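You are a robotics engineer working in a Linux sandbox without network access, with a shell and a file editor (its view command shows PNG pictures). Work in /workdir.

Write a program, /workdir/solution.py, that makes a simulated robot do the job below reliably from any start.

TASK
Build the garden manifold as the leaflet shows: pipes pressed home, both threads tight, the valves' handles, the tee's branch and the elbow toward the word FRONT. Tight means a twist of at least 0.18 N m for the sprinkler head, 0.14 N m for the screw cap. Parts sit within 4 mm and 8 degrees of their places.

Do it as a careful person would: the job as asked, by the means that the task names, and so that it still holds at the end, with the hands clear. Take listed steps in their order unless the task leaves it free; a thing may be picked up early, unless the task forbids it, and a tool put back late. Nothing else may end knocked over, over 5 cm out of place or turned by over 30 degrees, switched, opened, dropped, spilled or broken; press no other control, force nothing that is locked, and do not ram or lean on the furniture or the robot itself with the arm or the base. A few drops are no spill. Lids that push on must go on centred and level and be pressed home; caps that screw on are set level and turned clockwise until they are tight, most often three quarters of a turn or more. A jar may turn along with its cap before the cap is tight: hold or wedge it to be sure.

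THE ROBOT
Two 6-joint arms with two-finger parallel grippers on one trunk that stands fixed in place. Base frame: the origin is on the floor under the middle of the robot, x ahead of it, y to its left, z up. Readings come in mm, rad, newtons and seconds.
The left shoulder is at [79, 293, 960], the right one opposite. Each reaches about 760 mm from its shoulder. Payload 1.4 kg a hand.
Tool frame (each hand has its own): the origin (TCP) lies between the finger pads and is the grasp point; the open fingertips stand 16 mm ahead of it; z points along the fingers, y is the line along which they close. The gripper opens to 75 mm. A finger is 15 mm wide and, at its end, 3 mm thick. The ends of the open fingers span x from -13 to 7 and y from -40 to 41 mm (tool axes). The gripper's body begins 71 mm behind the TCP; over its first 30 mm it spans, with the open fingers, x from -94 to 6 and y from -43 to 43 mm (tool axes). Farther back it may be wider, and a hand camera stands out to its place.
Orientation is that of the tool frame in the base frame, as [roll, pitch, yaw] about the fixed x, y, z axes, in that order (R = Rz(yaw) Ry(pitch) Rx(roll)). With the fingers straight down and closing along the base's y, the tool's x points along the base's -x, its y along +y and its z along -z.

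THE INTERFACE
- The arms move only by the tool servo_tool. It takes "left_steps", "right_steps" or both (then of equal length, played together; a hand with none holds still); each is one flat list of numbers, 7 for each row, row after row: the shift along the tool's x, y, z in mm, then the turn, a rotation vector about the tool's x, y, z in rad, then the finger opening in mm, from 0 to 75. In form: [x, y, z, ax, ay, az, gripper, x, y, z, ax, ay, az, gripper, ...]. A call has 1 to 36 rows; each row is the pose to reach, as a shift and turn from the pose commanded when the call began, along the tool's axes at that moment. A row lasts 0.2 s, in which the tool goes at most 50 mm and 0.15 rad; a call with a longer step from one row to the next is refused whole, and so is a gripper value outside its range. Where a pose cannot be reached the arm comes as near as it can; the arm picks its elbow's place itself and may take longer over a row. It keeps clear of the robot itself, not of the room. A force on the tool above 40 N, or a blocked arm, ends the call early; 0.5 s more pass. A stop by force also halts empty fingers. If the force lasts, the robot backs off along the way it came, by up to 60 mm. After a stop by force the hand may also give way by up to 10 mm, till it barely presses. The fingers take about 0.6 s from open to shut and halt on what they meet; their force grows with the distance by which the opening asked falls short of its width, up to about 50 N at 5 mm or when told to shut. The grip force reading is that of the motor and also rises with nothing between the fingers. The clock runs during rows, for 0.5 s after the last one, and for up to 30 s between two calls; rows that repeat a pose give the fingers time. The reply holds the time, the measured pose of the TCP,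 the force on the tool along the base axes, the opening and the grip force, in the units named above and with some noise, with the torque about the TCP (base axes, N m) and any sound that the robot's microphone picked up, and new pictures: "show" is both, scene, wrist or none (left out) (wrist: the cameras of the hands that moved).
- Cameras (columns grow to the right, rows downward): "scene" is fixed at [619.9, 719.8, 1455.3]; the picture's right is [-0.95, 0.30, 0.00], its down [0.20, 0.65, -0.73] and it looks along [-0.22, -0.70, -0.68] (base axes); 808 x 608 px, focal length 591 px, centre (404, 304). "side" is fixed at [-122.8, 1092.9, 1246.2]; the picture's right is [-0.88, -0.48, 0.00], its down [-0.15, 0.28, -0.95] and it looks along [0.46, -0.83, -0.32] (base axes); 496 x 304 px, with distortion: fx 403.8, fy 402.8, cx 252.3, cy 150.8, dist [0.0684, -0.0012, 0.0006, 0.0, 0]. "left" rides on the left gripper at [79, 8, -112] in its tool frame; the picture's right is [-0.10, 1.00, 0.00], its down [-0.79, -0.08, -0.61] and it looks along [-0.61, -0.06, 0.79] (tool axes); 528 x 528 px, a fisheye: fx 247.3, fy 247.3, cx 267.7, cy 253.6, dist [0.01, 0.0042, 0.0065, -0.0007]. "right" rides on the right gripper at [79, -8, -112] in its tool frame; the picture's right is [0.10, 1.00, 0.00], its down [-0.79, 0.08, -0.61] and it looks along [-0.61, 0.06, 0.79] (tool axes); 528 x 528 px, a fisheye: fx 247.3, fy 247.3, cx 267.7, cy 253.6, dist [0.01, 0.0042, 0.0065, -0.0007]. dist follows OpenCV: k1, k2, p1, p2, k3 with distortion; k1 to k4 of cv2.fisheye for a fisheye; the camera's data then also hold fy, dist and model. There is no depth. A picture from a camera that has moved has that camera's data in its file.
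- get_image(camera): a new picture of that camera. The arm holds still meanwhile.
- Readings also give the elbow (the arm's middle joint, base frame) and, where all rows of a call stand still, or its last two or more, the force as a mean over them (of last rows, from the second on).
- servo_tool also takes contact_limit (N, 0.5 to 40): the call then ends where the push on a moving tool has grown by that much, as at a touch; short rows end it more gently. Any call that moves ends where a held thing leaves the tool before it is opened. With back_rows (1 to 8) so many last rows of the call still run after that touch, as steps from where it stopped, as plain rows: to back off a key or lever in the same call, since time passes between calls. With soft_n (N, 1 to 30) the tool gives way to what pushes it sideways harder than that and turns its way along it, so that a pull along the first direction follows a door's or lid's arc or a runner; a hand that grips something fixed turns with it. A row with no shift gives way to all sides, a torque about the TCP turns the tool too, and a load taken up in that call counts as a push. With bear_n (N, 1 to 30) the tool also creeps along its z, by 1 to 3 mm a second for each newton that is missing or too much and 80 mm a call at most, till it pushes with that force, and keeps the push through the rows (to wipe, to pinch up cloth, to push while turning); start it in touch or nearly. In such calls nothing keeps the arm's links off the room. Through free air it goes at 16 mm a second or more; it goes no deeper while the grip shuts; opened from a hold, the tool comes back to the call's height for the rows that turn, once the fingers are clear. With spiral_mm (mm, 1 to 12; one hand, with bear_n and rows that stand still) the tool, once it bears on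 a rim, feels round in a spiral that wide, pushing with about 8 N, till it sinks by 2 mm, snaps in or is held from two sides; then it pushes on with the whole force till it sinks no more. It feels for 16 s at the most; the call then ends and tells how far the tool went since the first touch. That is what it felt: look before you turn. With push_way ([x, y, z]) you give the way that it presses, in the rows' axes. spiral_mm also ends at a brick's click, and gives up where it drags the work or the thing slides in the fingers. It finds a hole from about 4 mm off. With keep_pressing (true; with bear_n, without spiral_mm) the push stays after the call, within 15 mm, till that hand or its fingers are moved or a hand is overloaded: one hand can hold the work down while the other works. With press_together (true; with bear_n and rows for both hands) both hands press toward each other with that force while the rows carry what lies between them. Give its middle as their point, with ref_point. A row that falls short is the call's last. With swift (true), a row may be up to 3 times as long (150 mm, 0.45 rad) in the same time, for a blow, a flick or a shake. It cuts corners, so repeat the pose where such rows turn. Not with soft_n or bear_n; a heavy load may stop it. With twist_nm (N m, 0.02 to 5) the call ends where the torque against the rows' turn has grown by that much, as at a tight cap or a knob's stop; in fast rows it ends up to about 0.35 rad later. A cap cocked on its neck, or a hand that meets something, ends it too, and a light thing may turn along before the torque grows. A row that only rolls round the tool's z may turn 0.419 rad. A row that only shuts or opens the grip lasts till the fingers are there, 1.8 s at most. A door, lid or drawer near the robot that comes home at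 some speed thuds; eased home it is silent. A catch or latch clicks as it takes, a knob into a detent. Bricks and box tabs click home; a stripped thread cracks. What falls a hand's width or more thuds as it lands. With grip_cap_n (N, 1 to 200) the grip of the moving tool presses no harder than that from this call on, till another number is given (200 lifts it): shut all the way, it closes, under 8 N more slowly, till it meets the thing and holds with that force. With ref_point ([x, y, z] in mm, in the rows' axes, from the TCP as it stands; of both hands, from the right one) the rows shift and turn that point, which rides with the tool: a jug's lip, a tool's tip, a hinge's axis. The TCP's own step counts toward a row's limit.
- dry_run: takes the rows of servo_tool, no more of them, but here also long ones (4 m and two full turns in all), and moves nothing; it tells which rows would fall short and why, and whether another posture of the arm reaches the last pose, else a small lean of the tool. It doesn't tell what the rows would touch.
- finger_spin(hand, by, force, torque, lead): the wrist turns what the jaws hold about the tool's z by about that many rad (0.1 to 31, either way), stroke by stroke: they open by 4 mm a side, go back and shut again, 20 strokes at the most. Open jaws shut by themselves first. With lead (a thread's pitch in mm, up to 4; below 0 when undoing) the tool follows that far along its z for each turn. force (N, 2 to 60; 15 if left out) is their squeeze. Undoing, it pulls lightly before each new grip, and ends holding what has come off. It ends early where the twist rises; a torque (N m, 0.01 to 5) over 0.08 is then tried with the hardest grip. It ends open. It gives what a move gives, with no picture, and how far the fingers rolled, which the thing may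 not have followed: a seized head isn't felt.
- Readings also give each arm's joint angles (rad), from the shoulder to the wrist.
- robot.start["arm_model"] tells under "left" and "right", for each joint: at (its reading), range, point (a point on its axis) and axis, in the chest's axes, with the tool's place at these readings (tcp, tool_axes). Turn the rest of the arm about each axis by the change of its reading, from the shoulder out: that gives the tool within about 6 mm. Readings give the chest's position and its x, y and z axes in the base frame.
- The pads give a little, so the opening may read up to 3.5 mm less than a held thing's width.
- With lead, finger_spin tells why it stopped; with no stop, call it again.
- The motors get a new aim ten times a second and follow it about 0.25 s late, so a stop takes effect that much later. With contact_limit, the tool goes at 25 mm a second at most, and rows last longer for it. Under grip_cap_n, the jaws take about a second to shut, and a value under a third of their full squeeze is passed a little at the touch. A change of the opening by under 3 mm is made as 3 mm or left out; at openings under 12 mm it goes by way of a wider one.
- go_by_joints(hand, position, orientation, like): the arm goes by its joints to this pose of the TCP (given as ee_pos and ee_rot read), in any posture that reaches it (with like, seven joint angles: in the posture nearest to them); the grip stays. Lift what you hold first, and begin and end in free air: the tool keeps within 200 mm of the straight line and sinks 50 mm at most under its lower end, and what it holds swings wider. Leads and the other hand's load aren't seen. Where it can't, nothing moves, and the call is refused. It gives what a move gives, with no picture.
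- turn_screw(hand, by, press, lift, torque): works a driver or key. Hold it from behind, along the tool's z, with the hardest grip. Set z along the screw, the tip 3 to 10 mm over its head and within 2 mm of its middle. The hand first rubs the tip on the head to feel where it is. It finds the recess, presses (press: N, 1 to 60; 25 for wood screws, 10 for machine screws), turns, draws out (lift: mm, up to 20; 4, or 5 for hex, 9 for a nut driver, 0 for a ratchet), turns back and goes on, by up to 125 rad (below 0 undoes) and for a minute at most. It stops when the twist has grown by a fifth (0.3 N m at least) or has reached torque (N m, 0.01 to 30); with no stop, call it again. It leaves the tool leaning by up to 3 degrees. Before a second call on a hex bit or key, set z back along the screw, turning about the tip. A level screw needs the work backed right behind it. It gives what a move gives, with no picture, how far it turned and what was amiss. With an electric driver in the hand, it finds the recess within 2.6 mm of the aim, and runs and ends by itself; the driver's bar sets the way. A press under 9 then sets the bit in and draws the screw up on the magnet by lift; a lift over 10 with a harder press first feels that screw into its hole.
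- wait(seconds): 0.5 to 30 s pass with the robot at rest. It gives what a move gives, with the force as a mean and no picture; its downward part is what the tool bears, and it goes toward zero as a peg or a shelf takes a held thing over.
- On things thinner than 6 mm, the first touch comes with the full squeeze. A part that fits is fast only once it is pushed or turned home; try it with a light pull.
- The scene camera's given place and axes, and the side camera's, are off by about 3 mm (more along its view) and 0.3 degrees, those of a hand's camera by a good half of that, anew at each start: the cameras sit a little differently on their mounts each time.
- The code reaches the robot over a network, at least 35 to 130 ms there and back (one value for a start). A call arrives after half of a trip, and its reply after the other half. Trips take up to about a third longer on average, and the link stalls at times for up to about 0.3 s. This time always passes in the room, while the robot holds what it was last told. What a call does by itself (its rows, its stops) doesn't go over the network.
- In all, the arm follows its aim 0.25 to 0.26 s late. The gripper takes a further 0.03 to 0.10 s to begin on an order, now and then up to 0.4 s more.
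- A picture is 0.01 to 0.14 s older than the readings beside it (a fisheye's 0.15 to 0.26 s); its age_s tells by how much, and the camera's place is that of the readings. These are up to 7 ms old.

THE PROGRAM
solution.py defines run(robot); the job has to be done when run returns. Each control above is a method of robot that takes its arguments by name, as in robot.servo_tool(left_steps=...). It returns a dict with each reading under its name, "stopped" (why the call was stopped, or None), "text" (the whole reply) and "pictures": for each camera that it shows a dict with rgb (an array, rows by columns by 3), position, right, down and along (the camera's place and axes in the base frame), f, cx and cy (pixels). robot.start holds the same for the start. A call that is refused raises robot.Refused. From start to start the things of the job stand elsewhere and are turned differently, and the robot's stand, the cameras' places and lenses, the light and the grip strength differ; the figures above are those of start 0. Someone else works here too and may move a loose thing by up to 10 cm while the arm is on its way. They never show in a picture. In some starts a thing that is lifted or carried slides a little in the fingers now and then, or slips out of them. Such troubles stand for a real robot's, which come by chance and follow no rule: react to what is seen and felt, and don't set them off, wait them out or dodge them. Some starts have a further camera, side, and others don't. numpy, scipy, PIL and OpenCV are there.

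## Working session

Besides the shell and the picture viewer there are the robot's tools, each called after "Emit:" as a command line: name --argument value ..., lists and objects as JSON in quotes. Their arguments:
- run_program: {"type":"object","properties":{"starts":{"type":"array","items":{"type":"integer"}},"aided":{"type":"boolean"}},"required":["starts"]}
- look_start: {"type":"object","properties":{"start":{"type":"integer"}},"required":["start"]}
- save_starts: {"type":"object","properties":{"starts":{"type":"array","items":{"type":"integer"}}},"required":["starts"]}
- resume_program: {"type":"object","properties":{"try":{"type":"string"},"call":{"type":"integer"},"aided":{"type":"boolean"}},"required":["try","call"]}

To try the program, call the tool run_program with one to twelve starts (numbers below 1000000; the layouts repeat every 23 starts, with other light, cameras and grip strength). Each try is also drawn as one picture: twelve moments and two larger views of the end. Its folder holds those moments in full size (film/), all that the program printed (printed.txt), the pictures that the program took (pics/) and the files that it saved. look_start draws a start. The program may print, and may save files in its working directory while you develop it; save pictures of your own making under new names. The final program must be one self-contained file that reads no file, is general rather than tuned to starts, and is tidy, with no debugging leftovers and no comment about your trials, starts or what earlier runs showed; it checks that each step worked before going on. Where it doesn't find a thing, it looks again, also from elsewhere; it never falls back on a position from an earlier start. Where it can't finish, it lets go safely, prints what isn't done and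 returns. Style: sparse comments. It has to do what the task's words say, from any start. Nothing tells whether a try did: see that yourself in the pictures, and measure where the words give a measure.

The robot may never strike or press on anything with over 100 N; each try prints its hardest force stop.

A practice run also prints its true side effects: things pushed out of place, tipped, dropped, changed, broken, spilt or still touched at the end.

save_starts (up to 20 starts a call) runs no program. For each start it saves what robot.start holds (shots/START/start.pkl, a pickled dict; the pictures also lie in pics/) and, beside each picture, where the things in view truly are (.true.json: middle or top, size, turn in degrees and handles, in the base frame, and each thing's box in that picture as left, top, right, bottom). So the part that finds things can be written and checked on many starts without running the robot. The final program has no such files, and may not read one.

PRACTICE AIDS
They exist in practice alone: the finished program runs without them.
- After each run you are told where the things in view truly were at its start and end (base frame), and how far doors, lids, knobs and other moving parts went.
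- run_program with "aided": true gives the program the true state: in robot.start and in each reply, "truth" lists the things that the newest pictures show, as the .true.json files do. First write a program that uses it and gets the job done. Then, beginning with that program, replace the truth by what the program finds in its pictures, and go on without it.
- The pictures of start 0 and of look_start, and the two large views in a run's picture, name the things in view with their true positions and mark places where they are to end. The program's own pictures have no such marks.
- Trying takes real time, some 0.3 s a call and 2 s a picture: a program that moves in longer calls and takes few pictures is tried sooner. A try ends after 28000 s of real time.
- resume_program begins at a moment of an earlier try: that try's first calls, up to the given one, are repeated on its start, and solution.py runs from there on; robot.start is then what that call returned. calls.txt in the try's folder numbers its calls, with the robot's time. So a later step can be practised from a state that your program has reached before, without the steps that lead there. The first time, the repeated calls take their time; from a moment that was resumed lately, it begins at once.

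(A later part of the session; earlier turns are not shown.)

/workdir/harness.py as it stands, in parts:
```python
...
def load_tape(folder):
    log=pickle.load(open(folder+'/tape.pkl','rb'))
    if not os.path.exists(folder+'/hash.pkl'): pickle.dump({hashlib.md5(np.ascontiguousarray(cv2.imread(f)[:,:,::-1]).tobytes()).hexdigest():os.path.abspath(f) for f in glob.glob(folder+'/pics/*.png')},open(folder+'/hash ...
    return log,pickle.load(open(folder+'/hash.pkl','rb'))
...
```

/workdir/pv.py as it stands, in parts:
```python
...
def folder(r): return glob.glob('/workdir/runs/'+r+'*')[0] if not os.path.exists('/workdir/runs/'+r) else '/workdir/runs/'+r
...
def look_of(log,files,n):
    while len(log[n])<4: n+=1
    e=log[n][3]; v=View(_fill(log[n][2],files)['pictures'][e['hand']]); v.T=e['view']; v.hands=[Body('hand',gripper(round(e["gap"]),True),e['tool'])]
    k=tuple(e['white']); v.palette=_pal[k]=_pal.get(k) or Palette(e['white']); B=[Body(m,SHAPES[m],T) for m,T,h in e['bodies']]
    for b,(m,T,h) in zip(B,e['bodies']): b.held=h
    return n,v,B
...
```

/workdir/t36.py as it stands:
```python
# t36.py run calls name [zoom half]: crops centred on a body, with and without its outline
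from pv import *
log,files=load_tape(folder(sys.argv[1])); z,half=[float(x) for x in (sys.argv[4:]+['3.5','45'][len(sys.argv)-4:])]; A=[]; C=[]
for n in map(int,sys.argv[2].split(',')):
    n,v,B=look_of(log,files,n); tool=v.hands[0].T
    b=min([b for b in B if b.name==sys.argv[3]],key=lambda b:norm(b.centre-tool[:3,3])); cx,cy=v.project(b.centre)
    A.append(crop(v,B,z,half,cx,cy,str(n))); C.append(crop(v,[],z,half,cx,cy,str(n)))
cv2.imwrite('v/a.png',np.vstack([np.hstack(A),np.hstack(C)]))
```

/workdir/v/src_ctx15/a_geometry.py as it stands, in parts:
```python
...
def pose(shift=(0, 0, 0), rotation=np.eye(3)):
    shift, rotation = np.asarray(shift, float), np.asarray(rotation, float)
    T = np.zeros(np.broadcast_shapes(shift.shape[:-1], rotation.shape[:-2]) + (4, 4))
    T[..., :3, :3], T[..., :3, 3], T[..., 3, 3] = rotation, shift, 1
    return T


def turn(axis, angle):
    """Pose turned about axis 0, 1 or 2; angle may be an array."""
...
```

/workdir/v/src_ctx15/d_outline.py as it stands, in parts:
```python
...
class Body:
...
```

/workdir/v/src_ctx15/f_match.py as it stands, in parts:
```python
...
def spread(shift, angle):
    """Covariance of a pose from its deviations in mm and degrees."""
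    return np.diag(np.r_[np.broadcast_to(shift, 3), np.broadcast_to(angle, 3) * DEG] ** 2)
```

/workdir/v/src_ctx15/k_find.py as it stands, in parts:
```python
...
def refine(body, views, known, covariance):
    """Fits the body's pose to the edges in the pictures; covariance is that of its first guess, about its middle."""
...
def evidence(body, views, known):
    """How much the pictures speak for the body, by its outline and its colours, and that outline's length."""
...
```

```bash
cd /workdir && sed -n 1052,1066p runs/034_start173/out.txt | cut -c1-200; sed -n 1398,1470p runs/034_start173/out.txt | cut -c1-220; python t36.py 034_start173 843,844,848,1144 "stop end" 3 42
```

```text
    840r let_go<leave g41.9 F(0 1 0) Tz-0.01 miss(-0.5 0.1 -22.3) lean1.2 askew-0.2
    841r _go2<let_go g41.9 F(0 0 -1) Tz0.00 miss(-0.6 0.2 -23.2) lean0.9 askew0.1 s83 T(-1.4 1.4 0.2) t1 y-97.0 |0 T(2.0 1.4 1.2) t0 y-97.0
    842l second_look<leave g74.9 F(1 -0 0) Tz-0.01 miss(-0.7 0.2 -22.7) lean0.6 askew0.2 s70 T(-1.0 1.3 -0.2) t1 y-97.0 |68 T(2.1 1.3 1.2) t0 y-97.0
   fitted elbow True sure 57 miss (-0.4 0.1 -23.0) askew 0.2  T(-1.5 1.5 -0.1) t1 y-97.0 |  T(2.1 1.3 1.2) t0 y-97.0
>install #842 t=1938 == stop end
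 >grab #842 t=1938 stop end R at(481 -578 720) axis(0.0 -0.0 1.0) tilt19 reach502 grip(-3 0 21) cost0.4 play16
  >reach_for #842 t=1938 
    843l travel<park g74.9 F(-1 -1 -1) Tz0.00
    844r travel<reach_for g41.9 F(-1 -0 0) Tz0.01 s54 T(2.9 2.2 0.0) t180 y155.0
    845r _go2<reach_for g41.9 F(-2 1 1) Tz0.03 s54 T(3.0 2.2 -0.0) t180 y155.0
    846r _go2<close_in g41.9 F(-1 0 0) Tz0.03 s50 T(3.1 2.1 -0.0) t180 y155.0
    847r _go2<close_in g41.9 F(1 -2 -0) Tz0.01 s45 T(3.0 2.1 -0.2) t180 y155.0
    848r _go2<close_in g41.9 F(-1 -0 0) Tz0.01 s56 T(3.1 2.1 -0.2) t180 y155.0
    849r pinch<grasp g25.6 F(1 -0 0) Tz-0.04
    850r pinch<grasp g25.6 F(0 -0 0) Tz0.00
   fitted tee True sure 56 miss (-0.3 0.0 -22.9) askew 6.4  T(1.0 1.6 0.7) t0 y-91.0 |  T(2.0 1.8 0.8) t0 y-97.0
  >put_away #1132 t=2462 
   >set_down #1132 t=2462 stop end R at(300 -70 720) axis(0.0 0.0 1.0) tilt23 reach332 grip(0 -1 25) cost0.2 play16
    1133r travel<set_down g25.6 F(-0 -1 1) Tz0.00
    1134r watch<set_down g25.6 F(-1 0 0) Tz0.03 hand(4.2 0.3 9.4) s37 T(3.0 -0.2 -6.9) t179 y-146.0
      sure stop end 23 (1)
    1135r _go2<set_down g25.6 F(0 0 0) Tz0.00 hand(4.1 0.3 9.5) s39 T(2.9 -0.1 -6.6) t178 y-146.0
    1136r touch<set_down g25.6 F(-2 -4 15) Tz0.00
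    1137r touch<relax g25.6 F(-1 0 3) Tz0.02
    1138r let_go<set_down g41.6 F(0 -0 -0) Tz0.01
    1139r _go2<let_go g41.6 F(1 0 0) Tz-0.02 s36 T(0.8 -3.1 0.0) t180 y-146.0
>search 1139 ['stop end'] [[243.0, -127.0], [363.0, -7.0]]
    1140r travel<try_view g74.6 F(-0 -1 -1) Tz0.02
    1141r travel<try_view g74.6 F(0 1 1) Tz0.02
    1142r travel<try_view g74.6 F(-1 -1 -1) Tz0.01
    1143r travel<try_view g74.6 F(-2 -2 1) Tz-0.01
   find stop (301 -69)47
    1144r travel<try_view g74.6 F(1 1 -1) Tz0.02
    1145r travel<try_view g74.6 F(-1 -1 0) Tz-0.05
   find stop (301 -69)47
  searched 8s 1145 missing [] stop (301 -69 735)(-0.0 0.0 -1.0)
 >grab #1145 t=2499 stop end R at(301 -69 750) axis(-0.0 0.0 -1.0) tilt52 reach328 grip(6 0 4) cost1.1 play16
  >reach_for #1145 t=2499 
    1146r travel<reach_for g42.6 F(0 0 1) Tz-0.01 s53 T(2.2 -2.3 -0.2) t180 y-146.0
    1147r _go2<reach_for g42.6 F(-0 -0 0) Tz0.05 s55 T(2.3 -2.4 -0.4) t180 y-146.0
    1148r _go2<close_in g42.6 F(-0 -2 2) Tz-0.01 s56 T(2.5 -2.0 -0.7) t180 y-146.0
    1149r _go2<close_in g42.6 F(0 1 -1) Tz0.03 s56 T(2.6 -1.6 -0.9) t180 y-146.0
    1150r pinch<grasp g25.9 F(0 -0 -1) Tz-0.04
    1151r pinch<grasp g25.9 F(-0 1 -1) Tz-0.01
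    1152r _go2<take g25.9 F(0 -0 -1) Tz0.04
    1153r watch<take g25.9 F(0 2 -1) Tz0.02 hand(4.9 -0.0 11.6) s77 T(2.1 -2.1 -1.6) t179 y-146.0
   likeliest 0.50 vs 0.47 (1) apart 10  T(2.1 -2.1 -1.6) t179 y-146.0 ->  T(0.6 -5.7 0.4) t179 y-146.0
      sure stop end 47 (1)
  (raised: no way to bring the stop end to its place)
 >recover #1153 t=2531 
    1155r travel<park g25.9 F(-0 0 -1) Tz-0.05
  >find_header #1155 t=2542 
    1156l travel<try_view g74.9 F(-2 1 -2) Tz-0.01 hand(4.9 -0.0 11.6) s0 T(-0.9 -1.0 -0.5) t140 y146.0
  >inspect #1156 t=2546 
    1157l travel<try_view g74.9 F(-2 1 -0) Tz0.01 hand(4.9 -0.0 11.6) s0 T(0.1 -1.0 -0.5) t140 y146.0
    1158l travel<park g74.9 F(2 1 0) Tz0.02
    1160r travel<try_view g0.0 F(0 0 -0) Tz0.03 hand(4.8 0.0 11.7) s1 T(12.4 -8.2 -229.1) t90 y60.0
    1160r travel<try_view g0.0 F(0 0 -0) Tz0.03 hand(4.8 0.0 11.7) s1 T(12.4 -8.2 -229.1) t90 y60.0 STOP stopped in row 6 (right hand): the held thing left the tool; the commanded pose is now the measured one
  (raised: the right arm was stopped on its way)
!!TROUBLE inspect 1160 the right arm was stopped on its way
 >recover #1160 t=2560 
    1161r recover<install g45.4 F(-0 -2 0) Tz0.02
    1162r travel<park g45.4 F(-1 1 -0) Tz-0.01
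 >seek #1162 t=2563 
>search 1162 ['stop end'] [[207.0, -635.0], [477.0, -365.0]]
    1163r travel<try_view g74.9 F(0 0 0) Tz-0.02
    1164r travel<try_view g74.9 F(-1 0 1) Tz0.00
    1165r travel<try_view g74.9 F(0 -0 1) Tz0.01
    1166r travel<try_view g74.9 F(2 -1 -2) Tz-0.04
   find stop (348 -509)38
    1167r travel<try_view g74.9 F(0 1 1) Tz0.00
    1168r travel<try_view g74.9 F(1 0 -1) Tz-0.03
   find stop (348 -509)42
  searched 6s 1168 missing [] stop (348 -509 742)(-0.9 0.5 0.0)
 >grab #1168 t=2584 stop end R at(360 -516 742) axis(-0.9 0.5 0.0) tilt42 reach350 grip(5 0 20) cost0.6 play16
  >reach_for #1168 t=2584 
    1169r travel<reach_for g42.9 F(-0 -1 0) Tz0.02 s39 T(4.7 1.8 0.2) t90 y60.0
    1170r _go2<reach_for g42.9 F(-1 0 1) Tz0.00 s49 T(4.9 1.7 -0.0) t90 y60.0
    1171r _go2<close_in g42.9 F(-0 0 1) Tz0.01 s49 T(5.3 1.5 -0.1) t90 y60.0
    1172r pinch<grasp g25.9 F(-0 0 1) Tz-0.01
    1173r pinch<grasp g25.9 F(0 1 -0) Tz0.00
    1174r _go2<take g25.9 F(0 0 -2) Tz-0.02
    1175r watch<take g25.9 F(0 -0 -2) Tz-0.01 hand(-0.5 -0.2 6.4) s83 T(4.7 1.4 -0.9) t90 y59.0
   likeliest 0.48 vs 0.47 (1) apart 7  T(4.7 1.4 -0.9) t90 y59.0 ->  T(3.3 1.8 1.6) t90 y59.0
      sure stop end 46 (1)
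 >enter #1175 t=2599 
    1176r travel<enter g25.9 F(-2 -0 1) Tz0.01 miss(-1.1 -2.5 20.0) lean1.9 hand(-0.6 -0.2 6.0) s72 T(-1.0 1.5 1.1) t2 y-56.0 |0 T(2.7 1.0 0.9) t0 y-97.0
    1177l travel<stand_by g74.9 F(-0 -0 1) Tz0.02 miss(-1.1 -2.5 20.0) lean1.9Traceback (most recent call last):
  File "/workdir/t36.py", line 6, in <module>
    b=min([b for b in B if b.name==sys.argv[3]],key=lambda b:norm(b.centre-tool[:3,3])); cx,cy=v.project(b.centre)
ValueError: min() iterable argument is empty
```

View /workdir/v/a.png

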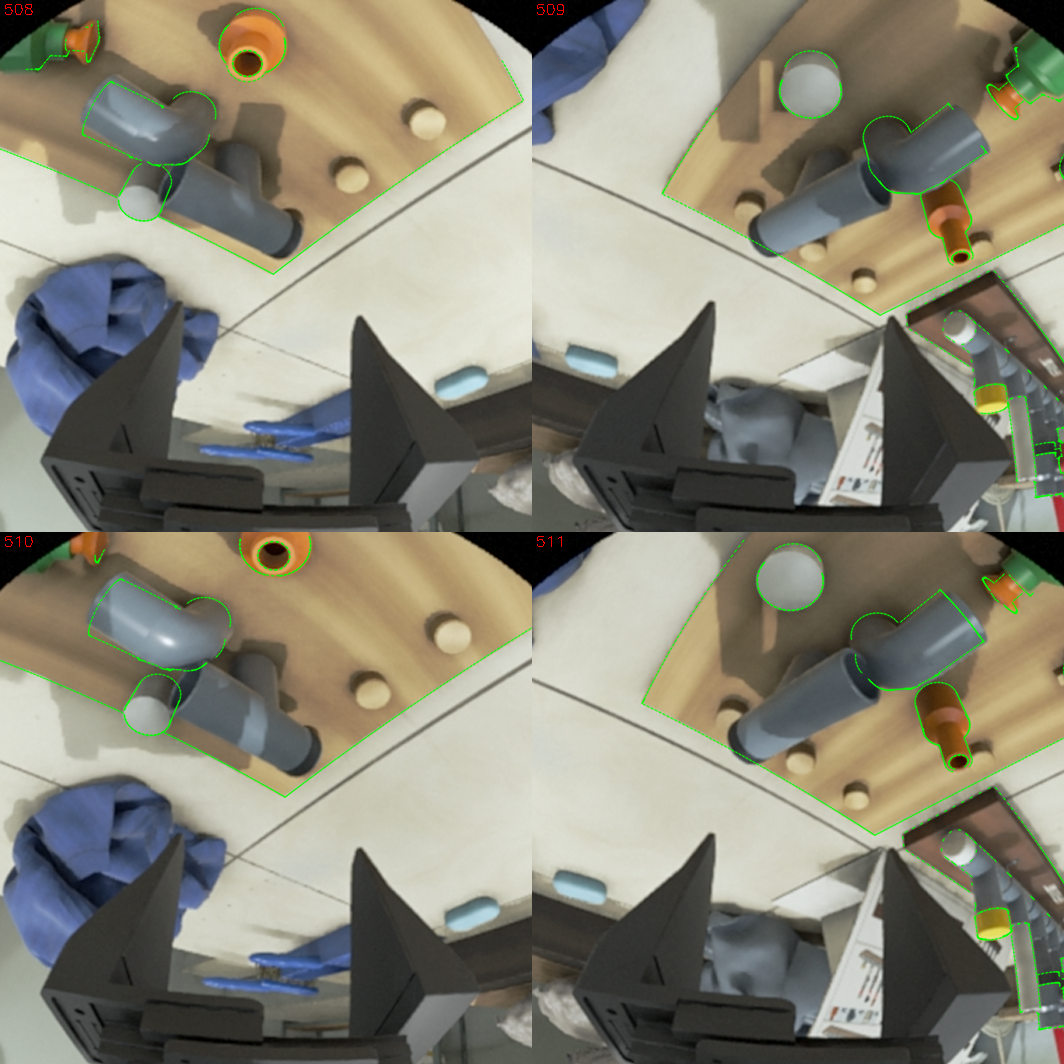

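```bash
cd /workdir && python t36.py 034_start173 844,848,1146,1153 "stop end" 3 42; sed -n 16,29p runs/034_start173/out.txt | cut -c1-100; cat src/f_match.py src/cc_colour.py
```

```text
>search 10 ['screw cap', 'adaptor', 'blue valve', 'red valve', 'tee', 'washer', 'sprinkler head', 'h
    11r travel<try_view g74.9 F(-1 0 0) Tz-0.02
    12r travel<try_view g74.9 F(-3 0 0) Tz0.01
    13r travel<try_view g74.9 F(2 0 -1) Tz-0.01
    14r travel<try_view g74.9 F(2 0 1) Tz-0.02
    15r travel<try_view g74.9 F(2 1 0) Tz0.06
    16r travel<try_view g74.9 F(-2 -0 -1) Tz0.00
   find red v(500 -412)51 blue (500 -357)55 tee(494 -467)60 sprin(323 -412)60 hose (415 -385)49 adap
    17r travel<try_view g74.9 F(-2 0 -0) Tz0.04
    18r travel<try_view g74.9 F(1 0 0) Tz-0.01
    19r travel<try_view g74.9 F(1 -0 0) Tz0.01
    20r travel<try_view g74.9 F(1 0 0) Tz-0.02
   find stop (482 -578)45 washe(323 -357)27
  searched 89s 20 missing [] screw(323 -467 738); adapt(415 -329 752); blue (499 -357 767); red v(50


# ---------------------------------------------------------------- matching outlines to a picture

class Matches:
    """The picture's edges across each outline point, weighed by contrast and by the colours on both sides."""

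    def __init__(self, view, outline, reach):
        self.view, self.outline = view, outline
        steps, normals = np.arange(-reach - 2.5, reach + 2.6, 0.5), outline.normals
        self.start = view.project(outline.points())
        line = self.start[:, None] + steps[:, None] * normals[:, None]
        aside = 0.8 * normals[:, None, ::-1] * [1, -1]
        rgb = (sample(view.rgb, line + aside) + sample(view.rgb, line - aside)) / 2
        linear = 255 * (rgb / 255) ** 1.7
        slope = norm(linear[:, 2:] - linear[:, :-2])
        slope = (slope[:, 2:] + 2 * slope[:, 1:-1] + slope[:, :-2]) / 4
        before, here, after = slope[:, 1:-3], slope[:, 2:-2], slope[:, 3:-1]
        peak = (here > before) & (here >= after)
        self.offsets = steps[4:-4] + peak * 0.25 * (before - after) / np.minimum(before - 2 * here + after, -1e-6)
        light = rgb[:, 4:-4].mean(-1)
        contrast = here / (1.7 * ((light + 10) / 255) ** 0.7 * (light + 40))
        index, table = view.palette.index(rgb), view.palette.table
        own, other = outline.inner[:, None], outline.outer[:, None]
        inner = table[index[:, :-8], own]
        outer = np.where(other == UNKNOWN, 1 - 0.6 * table[index[:, 8:], own], table[index[:, 8:], other])
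        self.strength = (peak * contrast ** 2 / (contrast ** 2 + np.where(own == WHITE, 0.06, 0.1) ** 2) * np.minimum(contrast / 0.6 + 0.6, 1.2)
                         * (0.08 + 0.92 * inner ** 0.4) * (0.3 + 0.7 * outer ** 0.3))

    def residuals(self, pixels, sigma):
        """For each point at pixels: the way to its edge and the trust in that."""
        way = self.offsets - dot(pixels - self.start, self.outline.normals)[:, None]
        weights = self.strength * np.exp(-0.5 * (way / np.reshape(sigma, (-1, 1))) ** 2)
        total = weights.sum(1) + 1e-9
        return dot(weights, way) / total, total / (total + 0.15) * np.minimum(1, dot(weights, self.strength) / total)

    def support(self, body):
        """Share of the body's visible outline that the picture bears out, and that outline's length."""
        own = self.outline.owner == self.outline.among.index(body)
        length = self.outline.length * own
        trust = self.residuals(self.view.project(self.outline.points()), 1.0)[1]
        return (trust @ length) / (length.sum() + 1e-6), length.sum()


def twist_rows(view, outline):
    """Pixels of the outline's points, and how each moves across its edge for a twist about the base's origin."""
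    points = outline.points()
    pixels = view.project(points + np.vstack([np.zeros(3), 0.01 * np.eye(3)])[:, None])
    G = dot(pixels[1:] - pixels[0], outline.normals).T / 0.01
    return pixels[0], np.c_[G, np.cross(points, G)]


def about(point):
    """Turns a twist about this point into one about the base's origin."""
    A = np.eye(6)
    A[:3, 3:] = np.cross(point, np.eye(3)).T
    return A


def both_axes(T):
    return np.kron(np.eye(2), T[:3, :3])


def about_middle(body, covariance):
    """A covariance about the body's middle as one about its origin."""
    A = about(body.centre - body.T[:3, 3])
    return A @ covariance @ A.T


def spread(shift, angle):
    """Covariance of a pose from its deviations in mm and degrees."""
    return np.diag(np.r_[np.broadcast_to(shift, 3), np.broadcast_to(angle, 3) * DEG] ** 2)


# ---------------------------------------------------------------- colours

# material, weight, mean of (log brightness, red - green, blue - green) against the table, Cholesky factor
COLOURS = (
    (TABLE, 0.13, -0.45, 0.03, -0.07, 0.193, -0.002, 0.02, -0.009, -0.013, 0.032),
    (TABLE, 0.86, -0.02, 0, -0.01, 0.135, -0.004, 0.015, 0.011, -0.008, 0.022),
    (TABLE, 0.01, 0.04, -0.08, 0.1, 0.101, -0.002, 0.015, 0.004, -0.008, 0.032),
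    (WOOD, 0.39, -0.81, 0.18, -0.21, 0.233, 0.018, 0.032, 0.008, -0.016, 0.03),
    (WOOD, 0.61, -0.44, 0.2, -0.28, 0.159, -0.025, 0.031, -0.012, 0.008, 0.038),
    (PLANK, 0.41, -1.3, 0.19, -0.13, 0.42, -0.045, 0.052, 0.055, -0.049, 0.04),
    (PLANK, 0.59, -0.85, 0.22, -0.1, 0.16, 0.023, 0.047, -0.006, -0.028, 0.025),
    (GREY, 0.05, -0.97, 0.1, -0.12, 0.495, 0, 0.065, -0.012, -0.077, 0.056),
    (GREY, 0.67, -1.01, -0.04, 0.08, 0.234, -0.027, 0.043, 0.033, -0.039, 0.032),
    (GREY, 0.28, -0.4, -0.1, 0.15, 0.243, 0.011, 0.03, -0.009, -0.02, 0.024),
    (BLACK, 0.54, -1.84, 0.15, -0.19, 0.298, -0.006, 0.039, -0.006, -0.033, 0.049),
    (BLACK, 0.46, -1.42, 0.08, -0.1, 0.408, 0.008, 0.072, 0.002, -0.098, 0.045),
    (WHITE, 0.7, -0.62, 0.03, -0.04, 0.216, -0.011, 0.029, 0.011, -0.02, 0.028),
    (WHITE, 0.3, 0.06, -0.03, 0.06, 0.145, -0.004, 0.018, 0.013, -0.011, 0.021),
    (YELLOW, 0.14, -1.19, 0.2, -1.36, 0.203, 0.007, 0.045, 0.05, -0.086, 0.199),
    (YELLOW, 0.86, -0.49, 0.1, -1.26, 0.245, -0.039, 0.03, 0.184, 0.06, 0.224),
    (ORANGE, 0.65, -1.22, 0.63, -0.92, 0.241, 0.033, 0.056, 0.007, -0.116, 0.123),
    (ORANGE, 0.35, -0.57, 0.53, -0.59, 0.215, -0.082, 0.072, 0.033, -0.02, 0.164),
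    (GREEN, 1, -1.32, -0.5, -0.47, 0.265, -0.048, 0.132, 0.056, 0.017, 0.065),
    (RED, 0.74, -1.44, 1.12, -0.19, 0.183, 0.032, 0.113, 0.033, 0.007, 0.073),
    (RED, 0.26, -1.11, 1.11, -0.01, 0.242, -0.062, 0.128, 0.026, -0.005, 0.036),
    (BLUE, 0.56, -1.24, -0.22, 0.54, 0.202, -0.031, 0.085, 0.034, -0.071, 0.041),
    (BLUE, 0.44, -1.07, -0.37, 0.66, 0.235, -0.002, 0.086, 0.032, -0.049, 0.037),
    (BRASS, 0.63, -1.11, 0.27, -0.93, 0.341, -0.016, 0.04, 0.02, 0.023, 0.137),
    (BRASS, 0.37, -0.24, 0.12, -0.69, 0.245, -0.064, 0.039, 0.218, -0.092, 0.14),
    (HOLE, 1, -1.74, -0.09, 0.11, 0.312, -0.003, 0.052, 0.01, -0.04, 0.041),
)
LEVELS = 56
# how often a material is seen in the hand's deep shadow
IN_SHADE = {WHITE: 0.12, GREY: 0.15, **dict.fromkeys((YELLOW, ORANGE, GREEN, RED, BLUE), 0.3)}


def table_white(view):
    """Colour of the lit table top, by which all other colours are judged."""
    grid = np.stack(np.meshgrid(np.arange(20, 510, 3.0), np.arange(10, 300, 3.0)), -1).reshape(-1, 2)
    rays = view.rays(grid)
    x, y, _ = (view.eye + rays * (TABLE_Z - view.eye[2]) / np.minimum(rays[:, 2:], -0.1)).T
    colours = sample(view.rgb, grid[view.inside(grid) & (x > 250) & (x < 620) & (np.abs(y) < 600)])
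    light = colours.mean(1)
    table = colours[light > 0.72 * np.percentile(light, 90)]
    unclipped = table[table.max(1) <= max(245, np.percentile(table.max(1), 15))]
    tint = np.median(unclipped / unclipped.mean(1, keepdims=True), 0)
    white = tint * np.percentile(table.mean(1), 70)
    # as far as the table is overexposed, the wood of the boards has to tell the tint
    for _ in range(3):
        r, g, b = np.log(colours / white + 0.06).T
        off = np.vstack([np.c_[r - g - 0.18, 0 * g, b - g + 0.27], np.zeros(3)])
        white = white * np.exp(min(1.5 * np.mean(colours.max(1) > 250), 1) * np.median(off[norm(off) < 0.12], 0))
    return white


class Palette:
    """How well a colour of one camera suits each material, from 0 to 1."""

    def __init__(self, white):
        self.white, steps = white, 255 * ((np.arange(LEVELS) + 0.5) / LEVELS) ** 2
        rgb = np.stack(np.meshgrid(steps, steps, steps, indexing='ij'), -1).reshape(-1, 3)
        r, g, b = np.log(rgb / white + 0.06).T
        hues = np.stack([(r + g + b) / 3, r - g, b - g], -1)
        density = np.zeros((LEVELS ** 3, UNKNOWN + 1), np.float32)
        for material, weight, *numbers in COLOURS:
            L = np.zeros((3, 3))
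            L[np.tril_indices(3)] = numbers[3:]
            for share, shade in ((1, (0, 0, 0)), (IN_SHADE.get(material, 0), (0.8 if material == WHITE else 0.5, 0, 0.2 * numbers[2]))):
                z = (hues + shade - numbers[:3]) @ np.linalg.inv(L).T
                density[:, material] += share * weight / np.linalg.det(L) * (1 + dot(z, z) / 7) ** -5
        self.table = density / (density.max(1, keepdims=True) + 0.3)
        clipped = (rgb.max(1) > 245) & (rgb.min(1) > 200)
        self.table[np.ix_(clipped, [TABLE, WHITE, GREY])] = 1, 1, 0.1
        self.table[:, BLACK] = np.maximum(self.table[:, BLACK], 0.6 * self.table[:, HOLE])
        self.table[:, ROBOT] = self.table[:, [BLACK, HOLE]].max(1)
        self.table[:, HOLE] = np.clip(-0.4 - hues[:, 0], 0, 1)

    @staticmethod
    def index(rgb):
        r, g, b = np.moveaxis((np.sqrt(np.maximum(rgb, 0) / 255.1) * LEVELS).astype(np.int32), -1, 0)
        return (r * LEVELS + g) * LEVELS + b

    def suits(self, rgb, material):
        return self.table[self.index(rgb), material]
```

View /workdir/v/a.png

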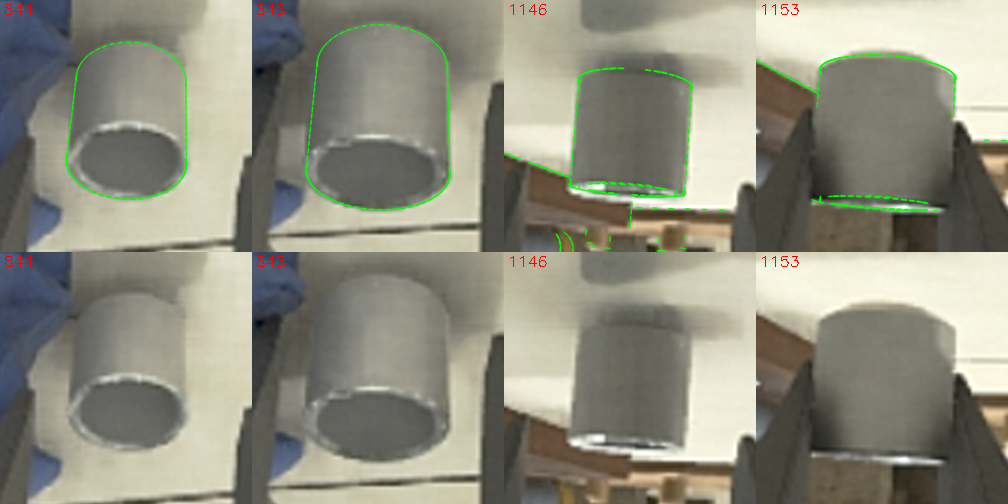

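```bash
cd /workdir && cat dv2.py | head -30; cat t32.py; cat src/d_outline.py; cat > t55.py <<'E'
from pv import *
def both(run,calls,name='stop end'):
    log,files=load_tape(folder(run))
    for n in calls:
        n,v,B=look_of(log,files,n)
        S=[b for b in B if b.name==name]
        if not S: continue
        b=S[0]; others=[o for o in B if o is not b]; out=[]
        for flip in (0,1):
            c=Body(name,b.shape,b.T@pose(b.shape.centre)@turn(0,np.pi*flip)@pose(-b.shape.centre))
            refine(c,[v],others,spread((2,2,1),2)); t,l=evidence(c,[v],others); out.append('up%+.0f total %.0f len %.0f'%(c.T[2,2],t,l))
        print(run,n,*out)
if __name__=='__main__':
    both('034_start173',[844,845,848,852,1139,1146,1153])
E
python t55.py
```

```text
from dev import *
NAMES={'manifold header':'header','threaded adaptor':'adaptor','rubber washer':'washer','blue-handled stop valve':'blue valve','red-handled stop valve':'red valve','banded tee':'tee','spout elbow':'elbow'}
def merge_truth(truths):
    T=[]
    for tr in truths:
        for t in tr:
            if not any(u['name']==NAMES.get(t['name'],t['name']) and norm(np.array(u['centre'])-t['centre'])<10 for u in T): T.append({**t,'name':NAMES.get(t['name'],t['name'])})
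    return [t for t in T if t['name'] in SHAPES]
def truth_pose(t):
    R=turn(2,t['yaw']*DEG); shape=SHAPES[t['name']]
    if 60<t['tilt']<120: R=R@turn(1,t['tilt']*DEG)
    if t['tilt']>170: R=R@turn(0,np.pi)
    return shifted(R,np.array(t['centre'])-apply(R,shape.centre))
def truth_bodies(truths,stubs=True):
    B=[]
    for t in merge_truth(truths):
        b=Body(t['name'],SHAPES[t['name']],truth_pose(t)); b.t=t; b.ok=t['tilt']<6 or (t['tilt']==90 and 'pipe' in t['name']); B.append(b)
    w=[b for b in B if b.name=='washer']; lp=[b for b in B if b.name=='long pipe']
    def add(n,T,ok=True): b=Body(n,SHAPES[n],T); b.ok=ok; b.t=None; B.append(b)
    if w: add('fittings board',pose([*w[0].T[:2,3],720])@turn(2,w[0].t['yaw']*DEG)@pose([54.55,88.15,0]))
    if len(lp)==2:
        P=pose([*(lp[0].T[:2,3]+lp[1].T[:2,3])/2,720])@turn(2,lp[0].t['yaw']*DEG)
        add('pipe board',P@pose([0,-77.5,0]))
        if stubs:
            for xy in ((-32,-109.5),(32,-142.5)): add('stub pipe',P@pose([*xy,9]),False)
    return B
def draw(view,o=None,scale=2,col=(0,255,0),im=None):
    if im is None: im=cv2.resize((255*(view.rgb/255)**.75).astype(np.uint8)[:,:,::-1],None,fx=scale,fy=scale,interpolation=cv2.INTER_CUBIC)
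    if o is not None:
        for p,n in zip(view.project(o.points()),o.normals):
from pv import *
from t8 import describe
def load(r,n):
    c=restore('%s/%s.pkl'%(folder(r),n if n=='end' else 's%s'%n)); return c
if __name__=='__main__':
    c=load(*sys.argv[1:3]); g=c.open_goals()[0]; print(g.name,g.seat()[:3,3].round(),c.table.round())
    for p in c.parts:
        if p.name==g.name and p in c.world.bodies and not isinstance(p.holder,Body):
            grips,kind=Grips(p),kind_of(p.name); end=Station(c,grips,shifted(g.seat(),g.drop*UP)@SPINS,g.depth-g.drop+20,1.0); a=end.best.copy(); end.checked()
            print(p.centre.round(),p.T[:3,2].round(2),'end',np.isfinite(a).sum(1),np.isfinite(end.best).sum(1),end.best.min(1))
            for k in np.flatnonzero(np.isfinite(a).any(0))[::3]: T=grips.tools[k]; print('   ',T[:3,3].round(),'tilt %.0f'%np.degrees(np.arccos(-T[2,2])),'up' if T[2,0]>0 else 'dn',a[:,k].round(1),end.best[:,k].round(1))
            t=time.time(); cost,route=plan(c,p,g); print(cost,describe(c,route),time.time()-t)


# ---------------------------------------------------------------- outlines of known things in a picture

TABLE_Z = 720.0


class Body:
    def __init__(self, name, shape, T, holder=None):
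        self.name, self.shape, self.T, self.holder = name, shape, T, holder
        self.slots = self.anchor = None
        self.sureness = 0.0

    @property
    def centre(self):
        return apply(self.T, self.shape.centre)

    def storey(self):
        return self.holder.storey() + 1 if isinstance(self.holder, Body) else 0


def cast(bodies, eye, rays):
    """Distance, body and material that each ray meets first; the background is body -1."""
    distance, owner, material = np.full(len(rays), np.inf), np.full(len(rays), -1), np.full(len(rays), UNKNOWN)
    for k, body in enumerate(bodies):
        to = body.centre - eye
        reach = to @ to - body.shape.radius ** 2 - 1
        near = np.flatnonzero(rays @ to > np.sqrt(reach)) if reach > 0 else np.arange(len(rays))
        if len(near):
            R = body.T[:3, :3]
            t, solid = body.shape.cast((eye - body.T[:3, 3]) @ R, rays[near] @ R)
            first = t < distance[near]
            near = near[first]
            distance[near], owner[near], material[near] = t[first], k, body.shape.material[solid[first]]
    return distance, owner, material


class Outline:
    """Visible edge points of some bodies among all; normals point from the body's surface outward."""

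    def __init__(self, view, bodies, among, step=3.0):
        eye, rows = view.eye, [np.zeros((0, 9))]
        for body in bodies:
            distance = max(norm(body.centre - eye) - body.shape.radius / 2, 90.0)
            spacing = float(np.clip(step * distance / view.focal[0], 1.0, 6.0)) * (1 + (body.shape.radius > 100))
            local, tangents = body.shape.lines(apply(inverse(body.T), eye), spacing)
            rows.append(np.c_[local, tangents @ body.T[:3, :3].T, np.full(len(local), among.index(body)),
                              np.arange(len(local)), np.full(len(local), spacing)])
        rows = np.concatenate(rows)
        self.among, self.local, self.owner = among, rows[:, :3], rows[:, 6].astype(int)
        self.index, self.spacing = rows[:, 7].astype(int), rows[:, 8]
        points = self.points()
        self.pixels = view.project(points)
        along = view.project(points + 0.05 * rows[:, 3:6]) - self.pixels
        self.length = np.minimum(norm(along) / 0.05 * self.spacing, 8.0)
        self.normals = unit(along) @ [[0, 1], [-1, 0]]
        self.keep(view.inside(self.pixels))
        depth = norm(self.points() - eye)
        sides = self.pixels + np.array([-0.4, 0.4, -2.2, 2.2])[:, None, None] * self.normals
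        distance, owner, material = (a.reshape(4, -1) for a in cast(among, eye, view.rays(sides.reshape(-1, 2))))
        gap = np.where(owner[:2] == self.owner, np.abs(distance[:2] - depth), np.inf)
        own, every = (gap + 1e3 * (material[:2] >= HOLE)).argmin(0), np.arange(len(depth))
        self.normals *= (1 - 2 * own)[:, None]
        self.inner, self.outer = material[own, every], material[1 - own, every]
        slack = 1.5 + 0.3 * np.sqrt(depth)
        self.keep((gap[own, every] < slack) & (distance[:2].min(0) > depth - slack) & (self.inner != self.outer)
                  & (material[:2] == material[2:]).all(0) & ((self.outer != ROBOT) | (self.inner == ROBOT)))

    def keep(self, chosen):
        for name, value in vars(self).items():
            if isinstance(value, np.ndarray):
                setattr(self, name, value[chosen])

    def points(self):
        T = np.array([body.T for body in self.among])[self.owner]
        return (T[:, :3, :3] @ self.local[..., None])[..., 0] + T[:, :3, 3]
034_start173 844 up+1 total 90 len 221 up-1 total 114 len 319
034_start173 845 up+1 total 100 len 244 up-1 total 137 len 352
034_start173 848 up+1 total 113 len 261 up-1 total 141 len 375
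034_start173 852 up+1 total 56 len 152 up-1 total 95 len 311
034_start173 1139 up+1 total 100 len 217 up-1 total 115 len 300
034_start173 1146 up-1 total 124 len 299 up+1 total 86 len 157
034_start173 1153 up-1 total 164 len 287 up+1 total 79 len 125
```

```bash
cd /workdir && grep -n "install.*elbow" runs/034_start177/out.txt; sed -n '/install.*== elbow/,$p' runs/034_start177/out.txt | grep -vE "second_look|standby|_go2<enter|sure " | cut -c1-200 | head -60; grep -E "searched" runs/034_start177/out.txt | cut -c1-400
```

```text
1175:>install #951 t=2170 == elbow
>install #951 t=2170 == elbow
 >grab #951 t=2170 elbow R at(472 -446 744) axis(0.9 0.4 -0.0) tilt20 reach444 grip(6 -0 10) cost0.4 play16
  >reach_for #951 t=2170 
    952l travel<park g74.9 F(0 -0 -1) Tz0.00
    953r travel<reach_for g42.0 F(-0 0 0) Tz-0.05 s52 T(2.2 1.8 -1.3) t90 y111.0
    954r _go2<reach_for g42.0 F(1 0 1) Tz0.01 s53 T(2.3 2.0 -1.2) t90 y111.0
    955r _go2<close_in g42.0 F(0 1 1) Tz0.02 s55 T(2.4 2.1 -1.1) t90 y111.0
    956r _go2<close_in g42.0 F(2 0 -1) Tz-0.03 s57 T(2.4 2.2 -1.1) t90 y111.0
    957r pinch<grasp g26.2 F(1 -0 -0) Tz-0.01
    958r pinch<grasp g26.2 F(1 -2 0) Tz0.00
    959r _go2<take g26.2 F(1 -0 -2) Tz0.03
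    960r watch<take g26.2 F(1 -1 -1) Tz-0.03 hand(-13.2 13.0 10.7) s67 T(1.3 1.7 -1.0) t89 y-16.0
 >set_down #960 t=2195 elbow R at(452 -157 733) axis(-0.5 0.9 0.0) tilt21 reach415 grip(5 -0 11) cost0.7 play16
    961r travel<set_down g25.9 F(-2 -1 1) Tz0.04
    962r watch<set_down g25.9 F(-3 -0 1) Tz-0.03 hand(-13.2 13.0 10.8) s62 T(2.8 0.6 -1.2) t89 y-15.0
    963r _go2<set_down g25.9 F(-0 0 0) Tz0.02 hand(-13.3 13.1 10.8) s68 T(2.5 -0.1 -1.0) t89 y-15.0
    964r touch<set_down g25.9 F(1 0 5) Tz0.07
    965r let_go<set_down g42.0 F(1 -0 3) Tz0.05
    966r _go2<let_go g42.0 F(-1 1 -2) Tz0.00 s67 T(3.6 -0.8 0.7) t90 y-152.0
 >grab #966 t=2210 elbow R at(452 -158 733) axis(-0.5 0.9 0.0) tilt36 reach399 grip(3 -13 30) cost2.2 play8
  >reach_for #966 t=2210 
    967r travel<reach_for g60.9 F(0 -1 0) Tz-0.04 s65 T(2.3 0.4 0.7) t90 y-152.0
    968r _go2<reach_for g60.9 F(0 -0 2) Tz-0.03 s65 T(2.2 0.3 0.6) t90 y-152.0
    969r _go2<close_in g60.9 F(-1 0 2) Tz-0.08 s58 T(2.1 0.3 0.6) t90 y-152.0
    970r _go2<close_in g60.9 F(-1 -2 0) Tz0.00 s58 T(2.1 0.3 0.6) t90 y-152.0
    971r _go2<close_in g60.9 F(-1 -1 1) Tz0.03 s59 T(2.1 0.3 0.6) t90 y-152.0
    972r pinch<grasp g52.8 F(-0 -0 1) Tz0.00
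    973r pinch<grasp g52.8 F(0 1 1) Tz-0.02
    974r _go2<take g52.8 F(1 1 -2) Tz0.03
    975r watch<take g52.8 F(1 -0 -0) Tz0.02 hand(-0.1 -0.7 5.9) s68 T(2.6 0.9 -0.1) t91 y-135.0
 >enter #975 t=2229 
    976r travel<enter g52.8 F(-0 0 -0) Tz-0.03 miss(-0.7 -1.4 22.3) lean1.0 askew-15.0 hand(-0.0 -0.6 5.8) s63 T(-1.2 -0.7 0.7) t90 y74.0 |56 T(2.7 0.6 1.9) t0 y-92.0
    977l travel<stand_by g74.9 F(1 -0 0) Tz0.00 miss(-0.7 -1.4 22.3) lean1.0 askew-15.0
    978r watch<review g52.8 F(-2 0 -0) Tz0.01 miss(-0.7 -1.9 21.3) lean1.5 askew-14.8 hand(0.1 -0.5 5.8) s62 T(-1.3 -0.2 0.7) t90 y74.0 |56 T(2.9 0.8 1.9) t0 y-92.0
    983r touch<enter g52.8 F(2 1 2) Tz0.01 miss(1.1 0.6 0.2) lean0.5 askew-14.9
    984r touch<enter g52.8 F(2 0 5) Tz-0.04 miss(0.8 0.4 -0.9) lean0.5 askew-14.9
    988r touch<enter g52.8 F(1 0 0) Tz0.01 miss(0.1 0.3 0.2) lean0.5 askew-14.9
    989r touch<enter g52.8 F(3 0 4) Tz-0.01 miss(0.2 -0.1 -0.9) lean0.3 askew-15.0
    993r touch<enter g52.8 F(4 1 0) Tz-0.02 miss(2.5 1.9 0.4) lean0.2 askew-14.7
    994r touch<enter g52.8 F(0 1 2) Tz0.00 miss(2.4 0.8 -0.8) lean0.3 askew-14.8
    996r watch<review g52.8 F(-3 -2 -1) Tz0.02 miss(0.8 1.2 16.7) lean1.2 askew-14.9 hand(0.4 -0.6 5.4) s64 T(-1.2 0.6 0.1) t90 y76.0 |59 T(2.9 0.7 2.0) t0 y-92.0
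    1001r touch<enter g52.8 F(3 1 0) Tz0.02 miss(1.5 0.8 0.4) lean0.6 askew-15.1
    1002r touch<enter g52.8 F(2 2 5) Tz-0.02 miss(1.0 1.2 -0.9) lean0.5 askew-15.1
    1006r touch<enter g52.8 F(4 3 2) Tz-0.05 miss(3.1 1.4 0.5) lean0.5 askew-14.8
    1007r touch<enter g52.8 F(2 1 6) Tz0.01 miss(3.8 0.9 -0.9) lean0.6 askew-14.9
    1009r touch<enter g52.8 F(2 0 -0) Tz0.02 miss(2.4 0.2 0.2) lean0.4 askew-14.9
    1010r touch<enter g52.8 F(-2 -0 3) Tz-0.01 miss(1.3 0.2 -1.3) lean0.4 askew-14.8
    1012r watch<review g52.8 F(-3 -1 -0) Tz-0.01 miss(0.5 0.8 15.7) lean1.8 askew-14.9 hand(0.2 -0.6 5.7) s64 T(-0.8 0.4 0.2) t91 y76.0 |63 T(2.9 0.6 1.9) t0 y-92.0
    1017r touch<enter g52.8 F(4 1 2) Tz0.00 miss(1.8 -1.1 0.3) lean0.4 askew-15.1
    1018r touch<enter g52.8 F(1 -1 4) Tz0.00 miss(0.8 -0.4 -1.5) lean0.3 askew-14.9
    1022r touch<enter g52.8 F(3 1 0) Tz0.01 miss(1.7 1.7 0.2) lean0.6 askew-15.1
    1023r touch<enter g52.8 F(0 -1 4) Tz0.00 miss(1.3 1.2 -1.4) lean0.5 askew-15.2
    1025r touch<enter g52.8 F(3 1 1) Tz0.02 miss(1.3 2.0 0.2) lean0.4 askew-14.9
    1026r touch<enter g52.8 F(-0 -0 2) Tz0.01 miss(0.4 1.5 -0.7) lean0.5 askew-14.9
    1028r watch<review g52.8 F(-3 -1 -1) Tz0.03 miss(-0.2 0.5 14.6) lean1.3 askew-14.7 hand(0.3 -0.6 5.4) s61 T(-0.6 -1.2 0.2) t90 y76.0 |60 T(3.5 -0.4 1.9) t0 y-92.0
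    1035r touch<enter g52.8 F(3 0 -0) Tz0.02 miss(-1.2 -0.7 0.2) lean0.5 askew-14.9
    1036r touch<enter g52.8 F(2 1 4) Tz0.02 miss(-2.1 -0.3 -0.8) lean0.4 askew-15.0
    1038r touch<enter g52.8 F(2 1 1) Tz-0.02 miss(0.6 -0.5 0.3) lean0.3 askew-14.8
    1039r touch<enter g52.8 F(2 1 4) Tz-0.03 miss(-0.1 -0.1 -0.6) lean0.3 askew-14.8
    1043r touch<enter g52.8 F(4 2 2) Tz-0.01 miss(1.0 1.0 0.5) lean0.4 askew-15.0
  searched 19s 8 missing [] long (559 309 786); long (589 376 786); short(496 306 769); short(510 389 739)(-0.6 -0.8 0.0); stub (462 369 760); stub (398 365 760); stub (432 302 760)
  searched 126s 22 missing [] screw(414 -467 738); adapt(458 -192 743); blue (601 -307 767); red v(601 -363 767); tee(595 -418 768); washe(424 -307 738); sprin(424 -362 752); hose (516 -335 756); elbow(490 -423 742)(0.9 0.4 -0.1); stop (564 -463 744)
  searched 14s 1288 missing [] elbow(429 -141 734)(0.9 0.5 -0.0)
  searched 17s 1334 missing [] elbow(428 128 733)(-0.1 1.0 -0.0)
```

```bash
cd /workdir && python t36.py 034_start177 953,960,966,967 "elbow" 2.4 56; cp v/a.png v/b.png; python t36.py 034_start177 975,979,1335,1340 "elbow" 2.4 56; python -c "
import cv2,numpy as np
a,b=cv2.imread('v/b.png'),cv2.imread('v/a.png'); h=a.shape[0]//2
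cv2.imwrite('v/a.png',np.vstack([a[h:],b[h:]]))"; sed -n '/install.*== elbow/,$p' runs/034_start177/out.txt | grep -E ">|!!|raised" | cut -c1-160
```

```text
>install #951 t=2170 == elbow
 >grab #951 t=2170 elbow R at(472 -446 744) axis(0.9 0.4 -0.0) tilt20 reach444 grip(6 -0 10) cost0.4 play16
  >reach_for #951 t=2170 
 >set_down #960 t=2195 elbow R at(452 -157 733) axis(-0.5 0.9 0.0) tilt21 reach415 grip(5 -0 11) cost0.7 play16
 >grab #966 t=2210 elbow R at(452 -158 733) axis(-0.5 0.9 0.0) tilt36 reach399 grip(3 -13 30) cost2.2 play8
  >reach_for #966 t=2210 
 >enter #975 t=2229 
  (raised: the elbow does not go into its place)
!!TROUBLE enter 1118 the elbow does not go into its place
 >recover #1118 t=2484 
  >find_header #1121 t=2495 
  >inspect #1122 t=2501 
 >enter #1124 t=2512 
  (raised: the elbow does not go into its place)
!!TROUBLE enter 1268 the elbow does not go into its place
 >recover #1268 t=2773 
  >find_header #1271 t=2786 
  >inspect #1272 t=2792 
  >put_away #1274 t=2803 
   >set_down #1274 t=2803 elbow R at(452 -157 733) axis(-0.5 0.9 0.0) tilt36 reach400 grip(4 -13 31) cost1.2 play16
>search 1282 ['elbow'] [[369.0, -201.0], [489.0, -81.0]]
 >grab #1288 t=2857 elbow R at(399 -143 734) axis(0.9 0.5 -0.0) tilt28 reach383 grip(-6 0 10) cost0.4 play16
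  >reach_for #1288 t=2857 
 >set_down #1295 t=2879 elbow R at(415 113 733) axis(0.0 1.0 0.0) tilt29 reach552 grip(-6 0 11) cost0.5 play16
 >grab #1301 t=2892 elbow L at(419 113 734) axis(-0.0 1.0 -0.0) tilt7 reach398 grip(-7 0 14) cost0.5 play16
  >reach_for #1301 t=2892 
 >set_down #1311 t=2920 elbow L at(415 113 733) axis(0.0 1.0 0.0) tilt8 reach393 grip(-7 0 16) cost0.3 play16
 >grab #1317 t=2931 elbow L at(414 113 734) axis(0.0 1.0 -0.0) tilt0 reach394 grip(-7 0 13) cost0.4 play16
  >reach_for #1317 t=2931 
  (raised: the elbow has slipped from the fingers)
 >recover #1326 t=2950 
 >seek #1328 t=2955 
>search 1328 ['elbow'] [[293.0, 6.0], [563.0, 276.0]]
 >grab #1334 t=2986 elbow L at(417 101 733) axis(-0.1 1.0 -0.0) tilt37 reach404 grip(-3 -13 30) cost2.1 play16
  >reach_for #1334 t=2986 
 >enter #1343 t=3013 
 >press_home #1354 t=3043 
  >leave #1363 t=3056 
  >regrip #1367 t=3061 
   >grab #1367 t=3061 elbow L at(579 9 918) axis(0.0 -0.0 1.0) tilt43 reach595 grip(0 0 24) cost0.6 play16
    >reach_for #1367 t=3061 
  >leave #1377 t=3085 
>install #1380 t=3089 == stop end
 >grab #1380 t=3089 stop end R at(564 -463 729) axis(-0.0 0.0 1.0) tilt37 reach525 grip(-4 0 21) cost0.4 play16
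  >reach_for #1380 t=3089 
 >enter #1389 t=3109 
 >press_home #1399 t=3133 
  >leave #1402 t=3138 
>inspect #1406 t=3144 
>inspect #1408 t=3153 
>inspect #1411 t=3166 
>inspect #1413 t=3176 
>inspect #1416 t=3194 
>withdraw #1418 t=3209 
```

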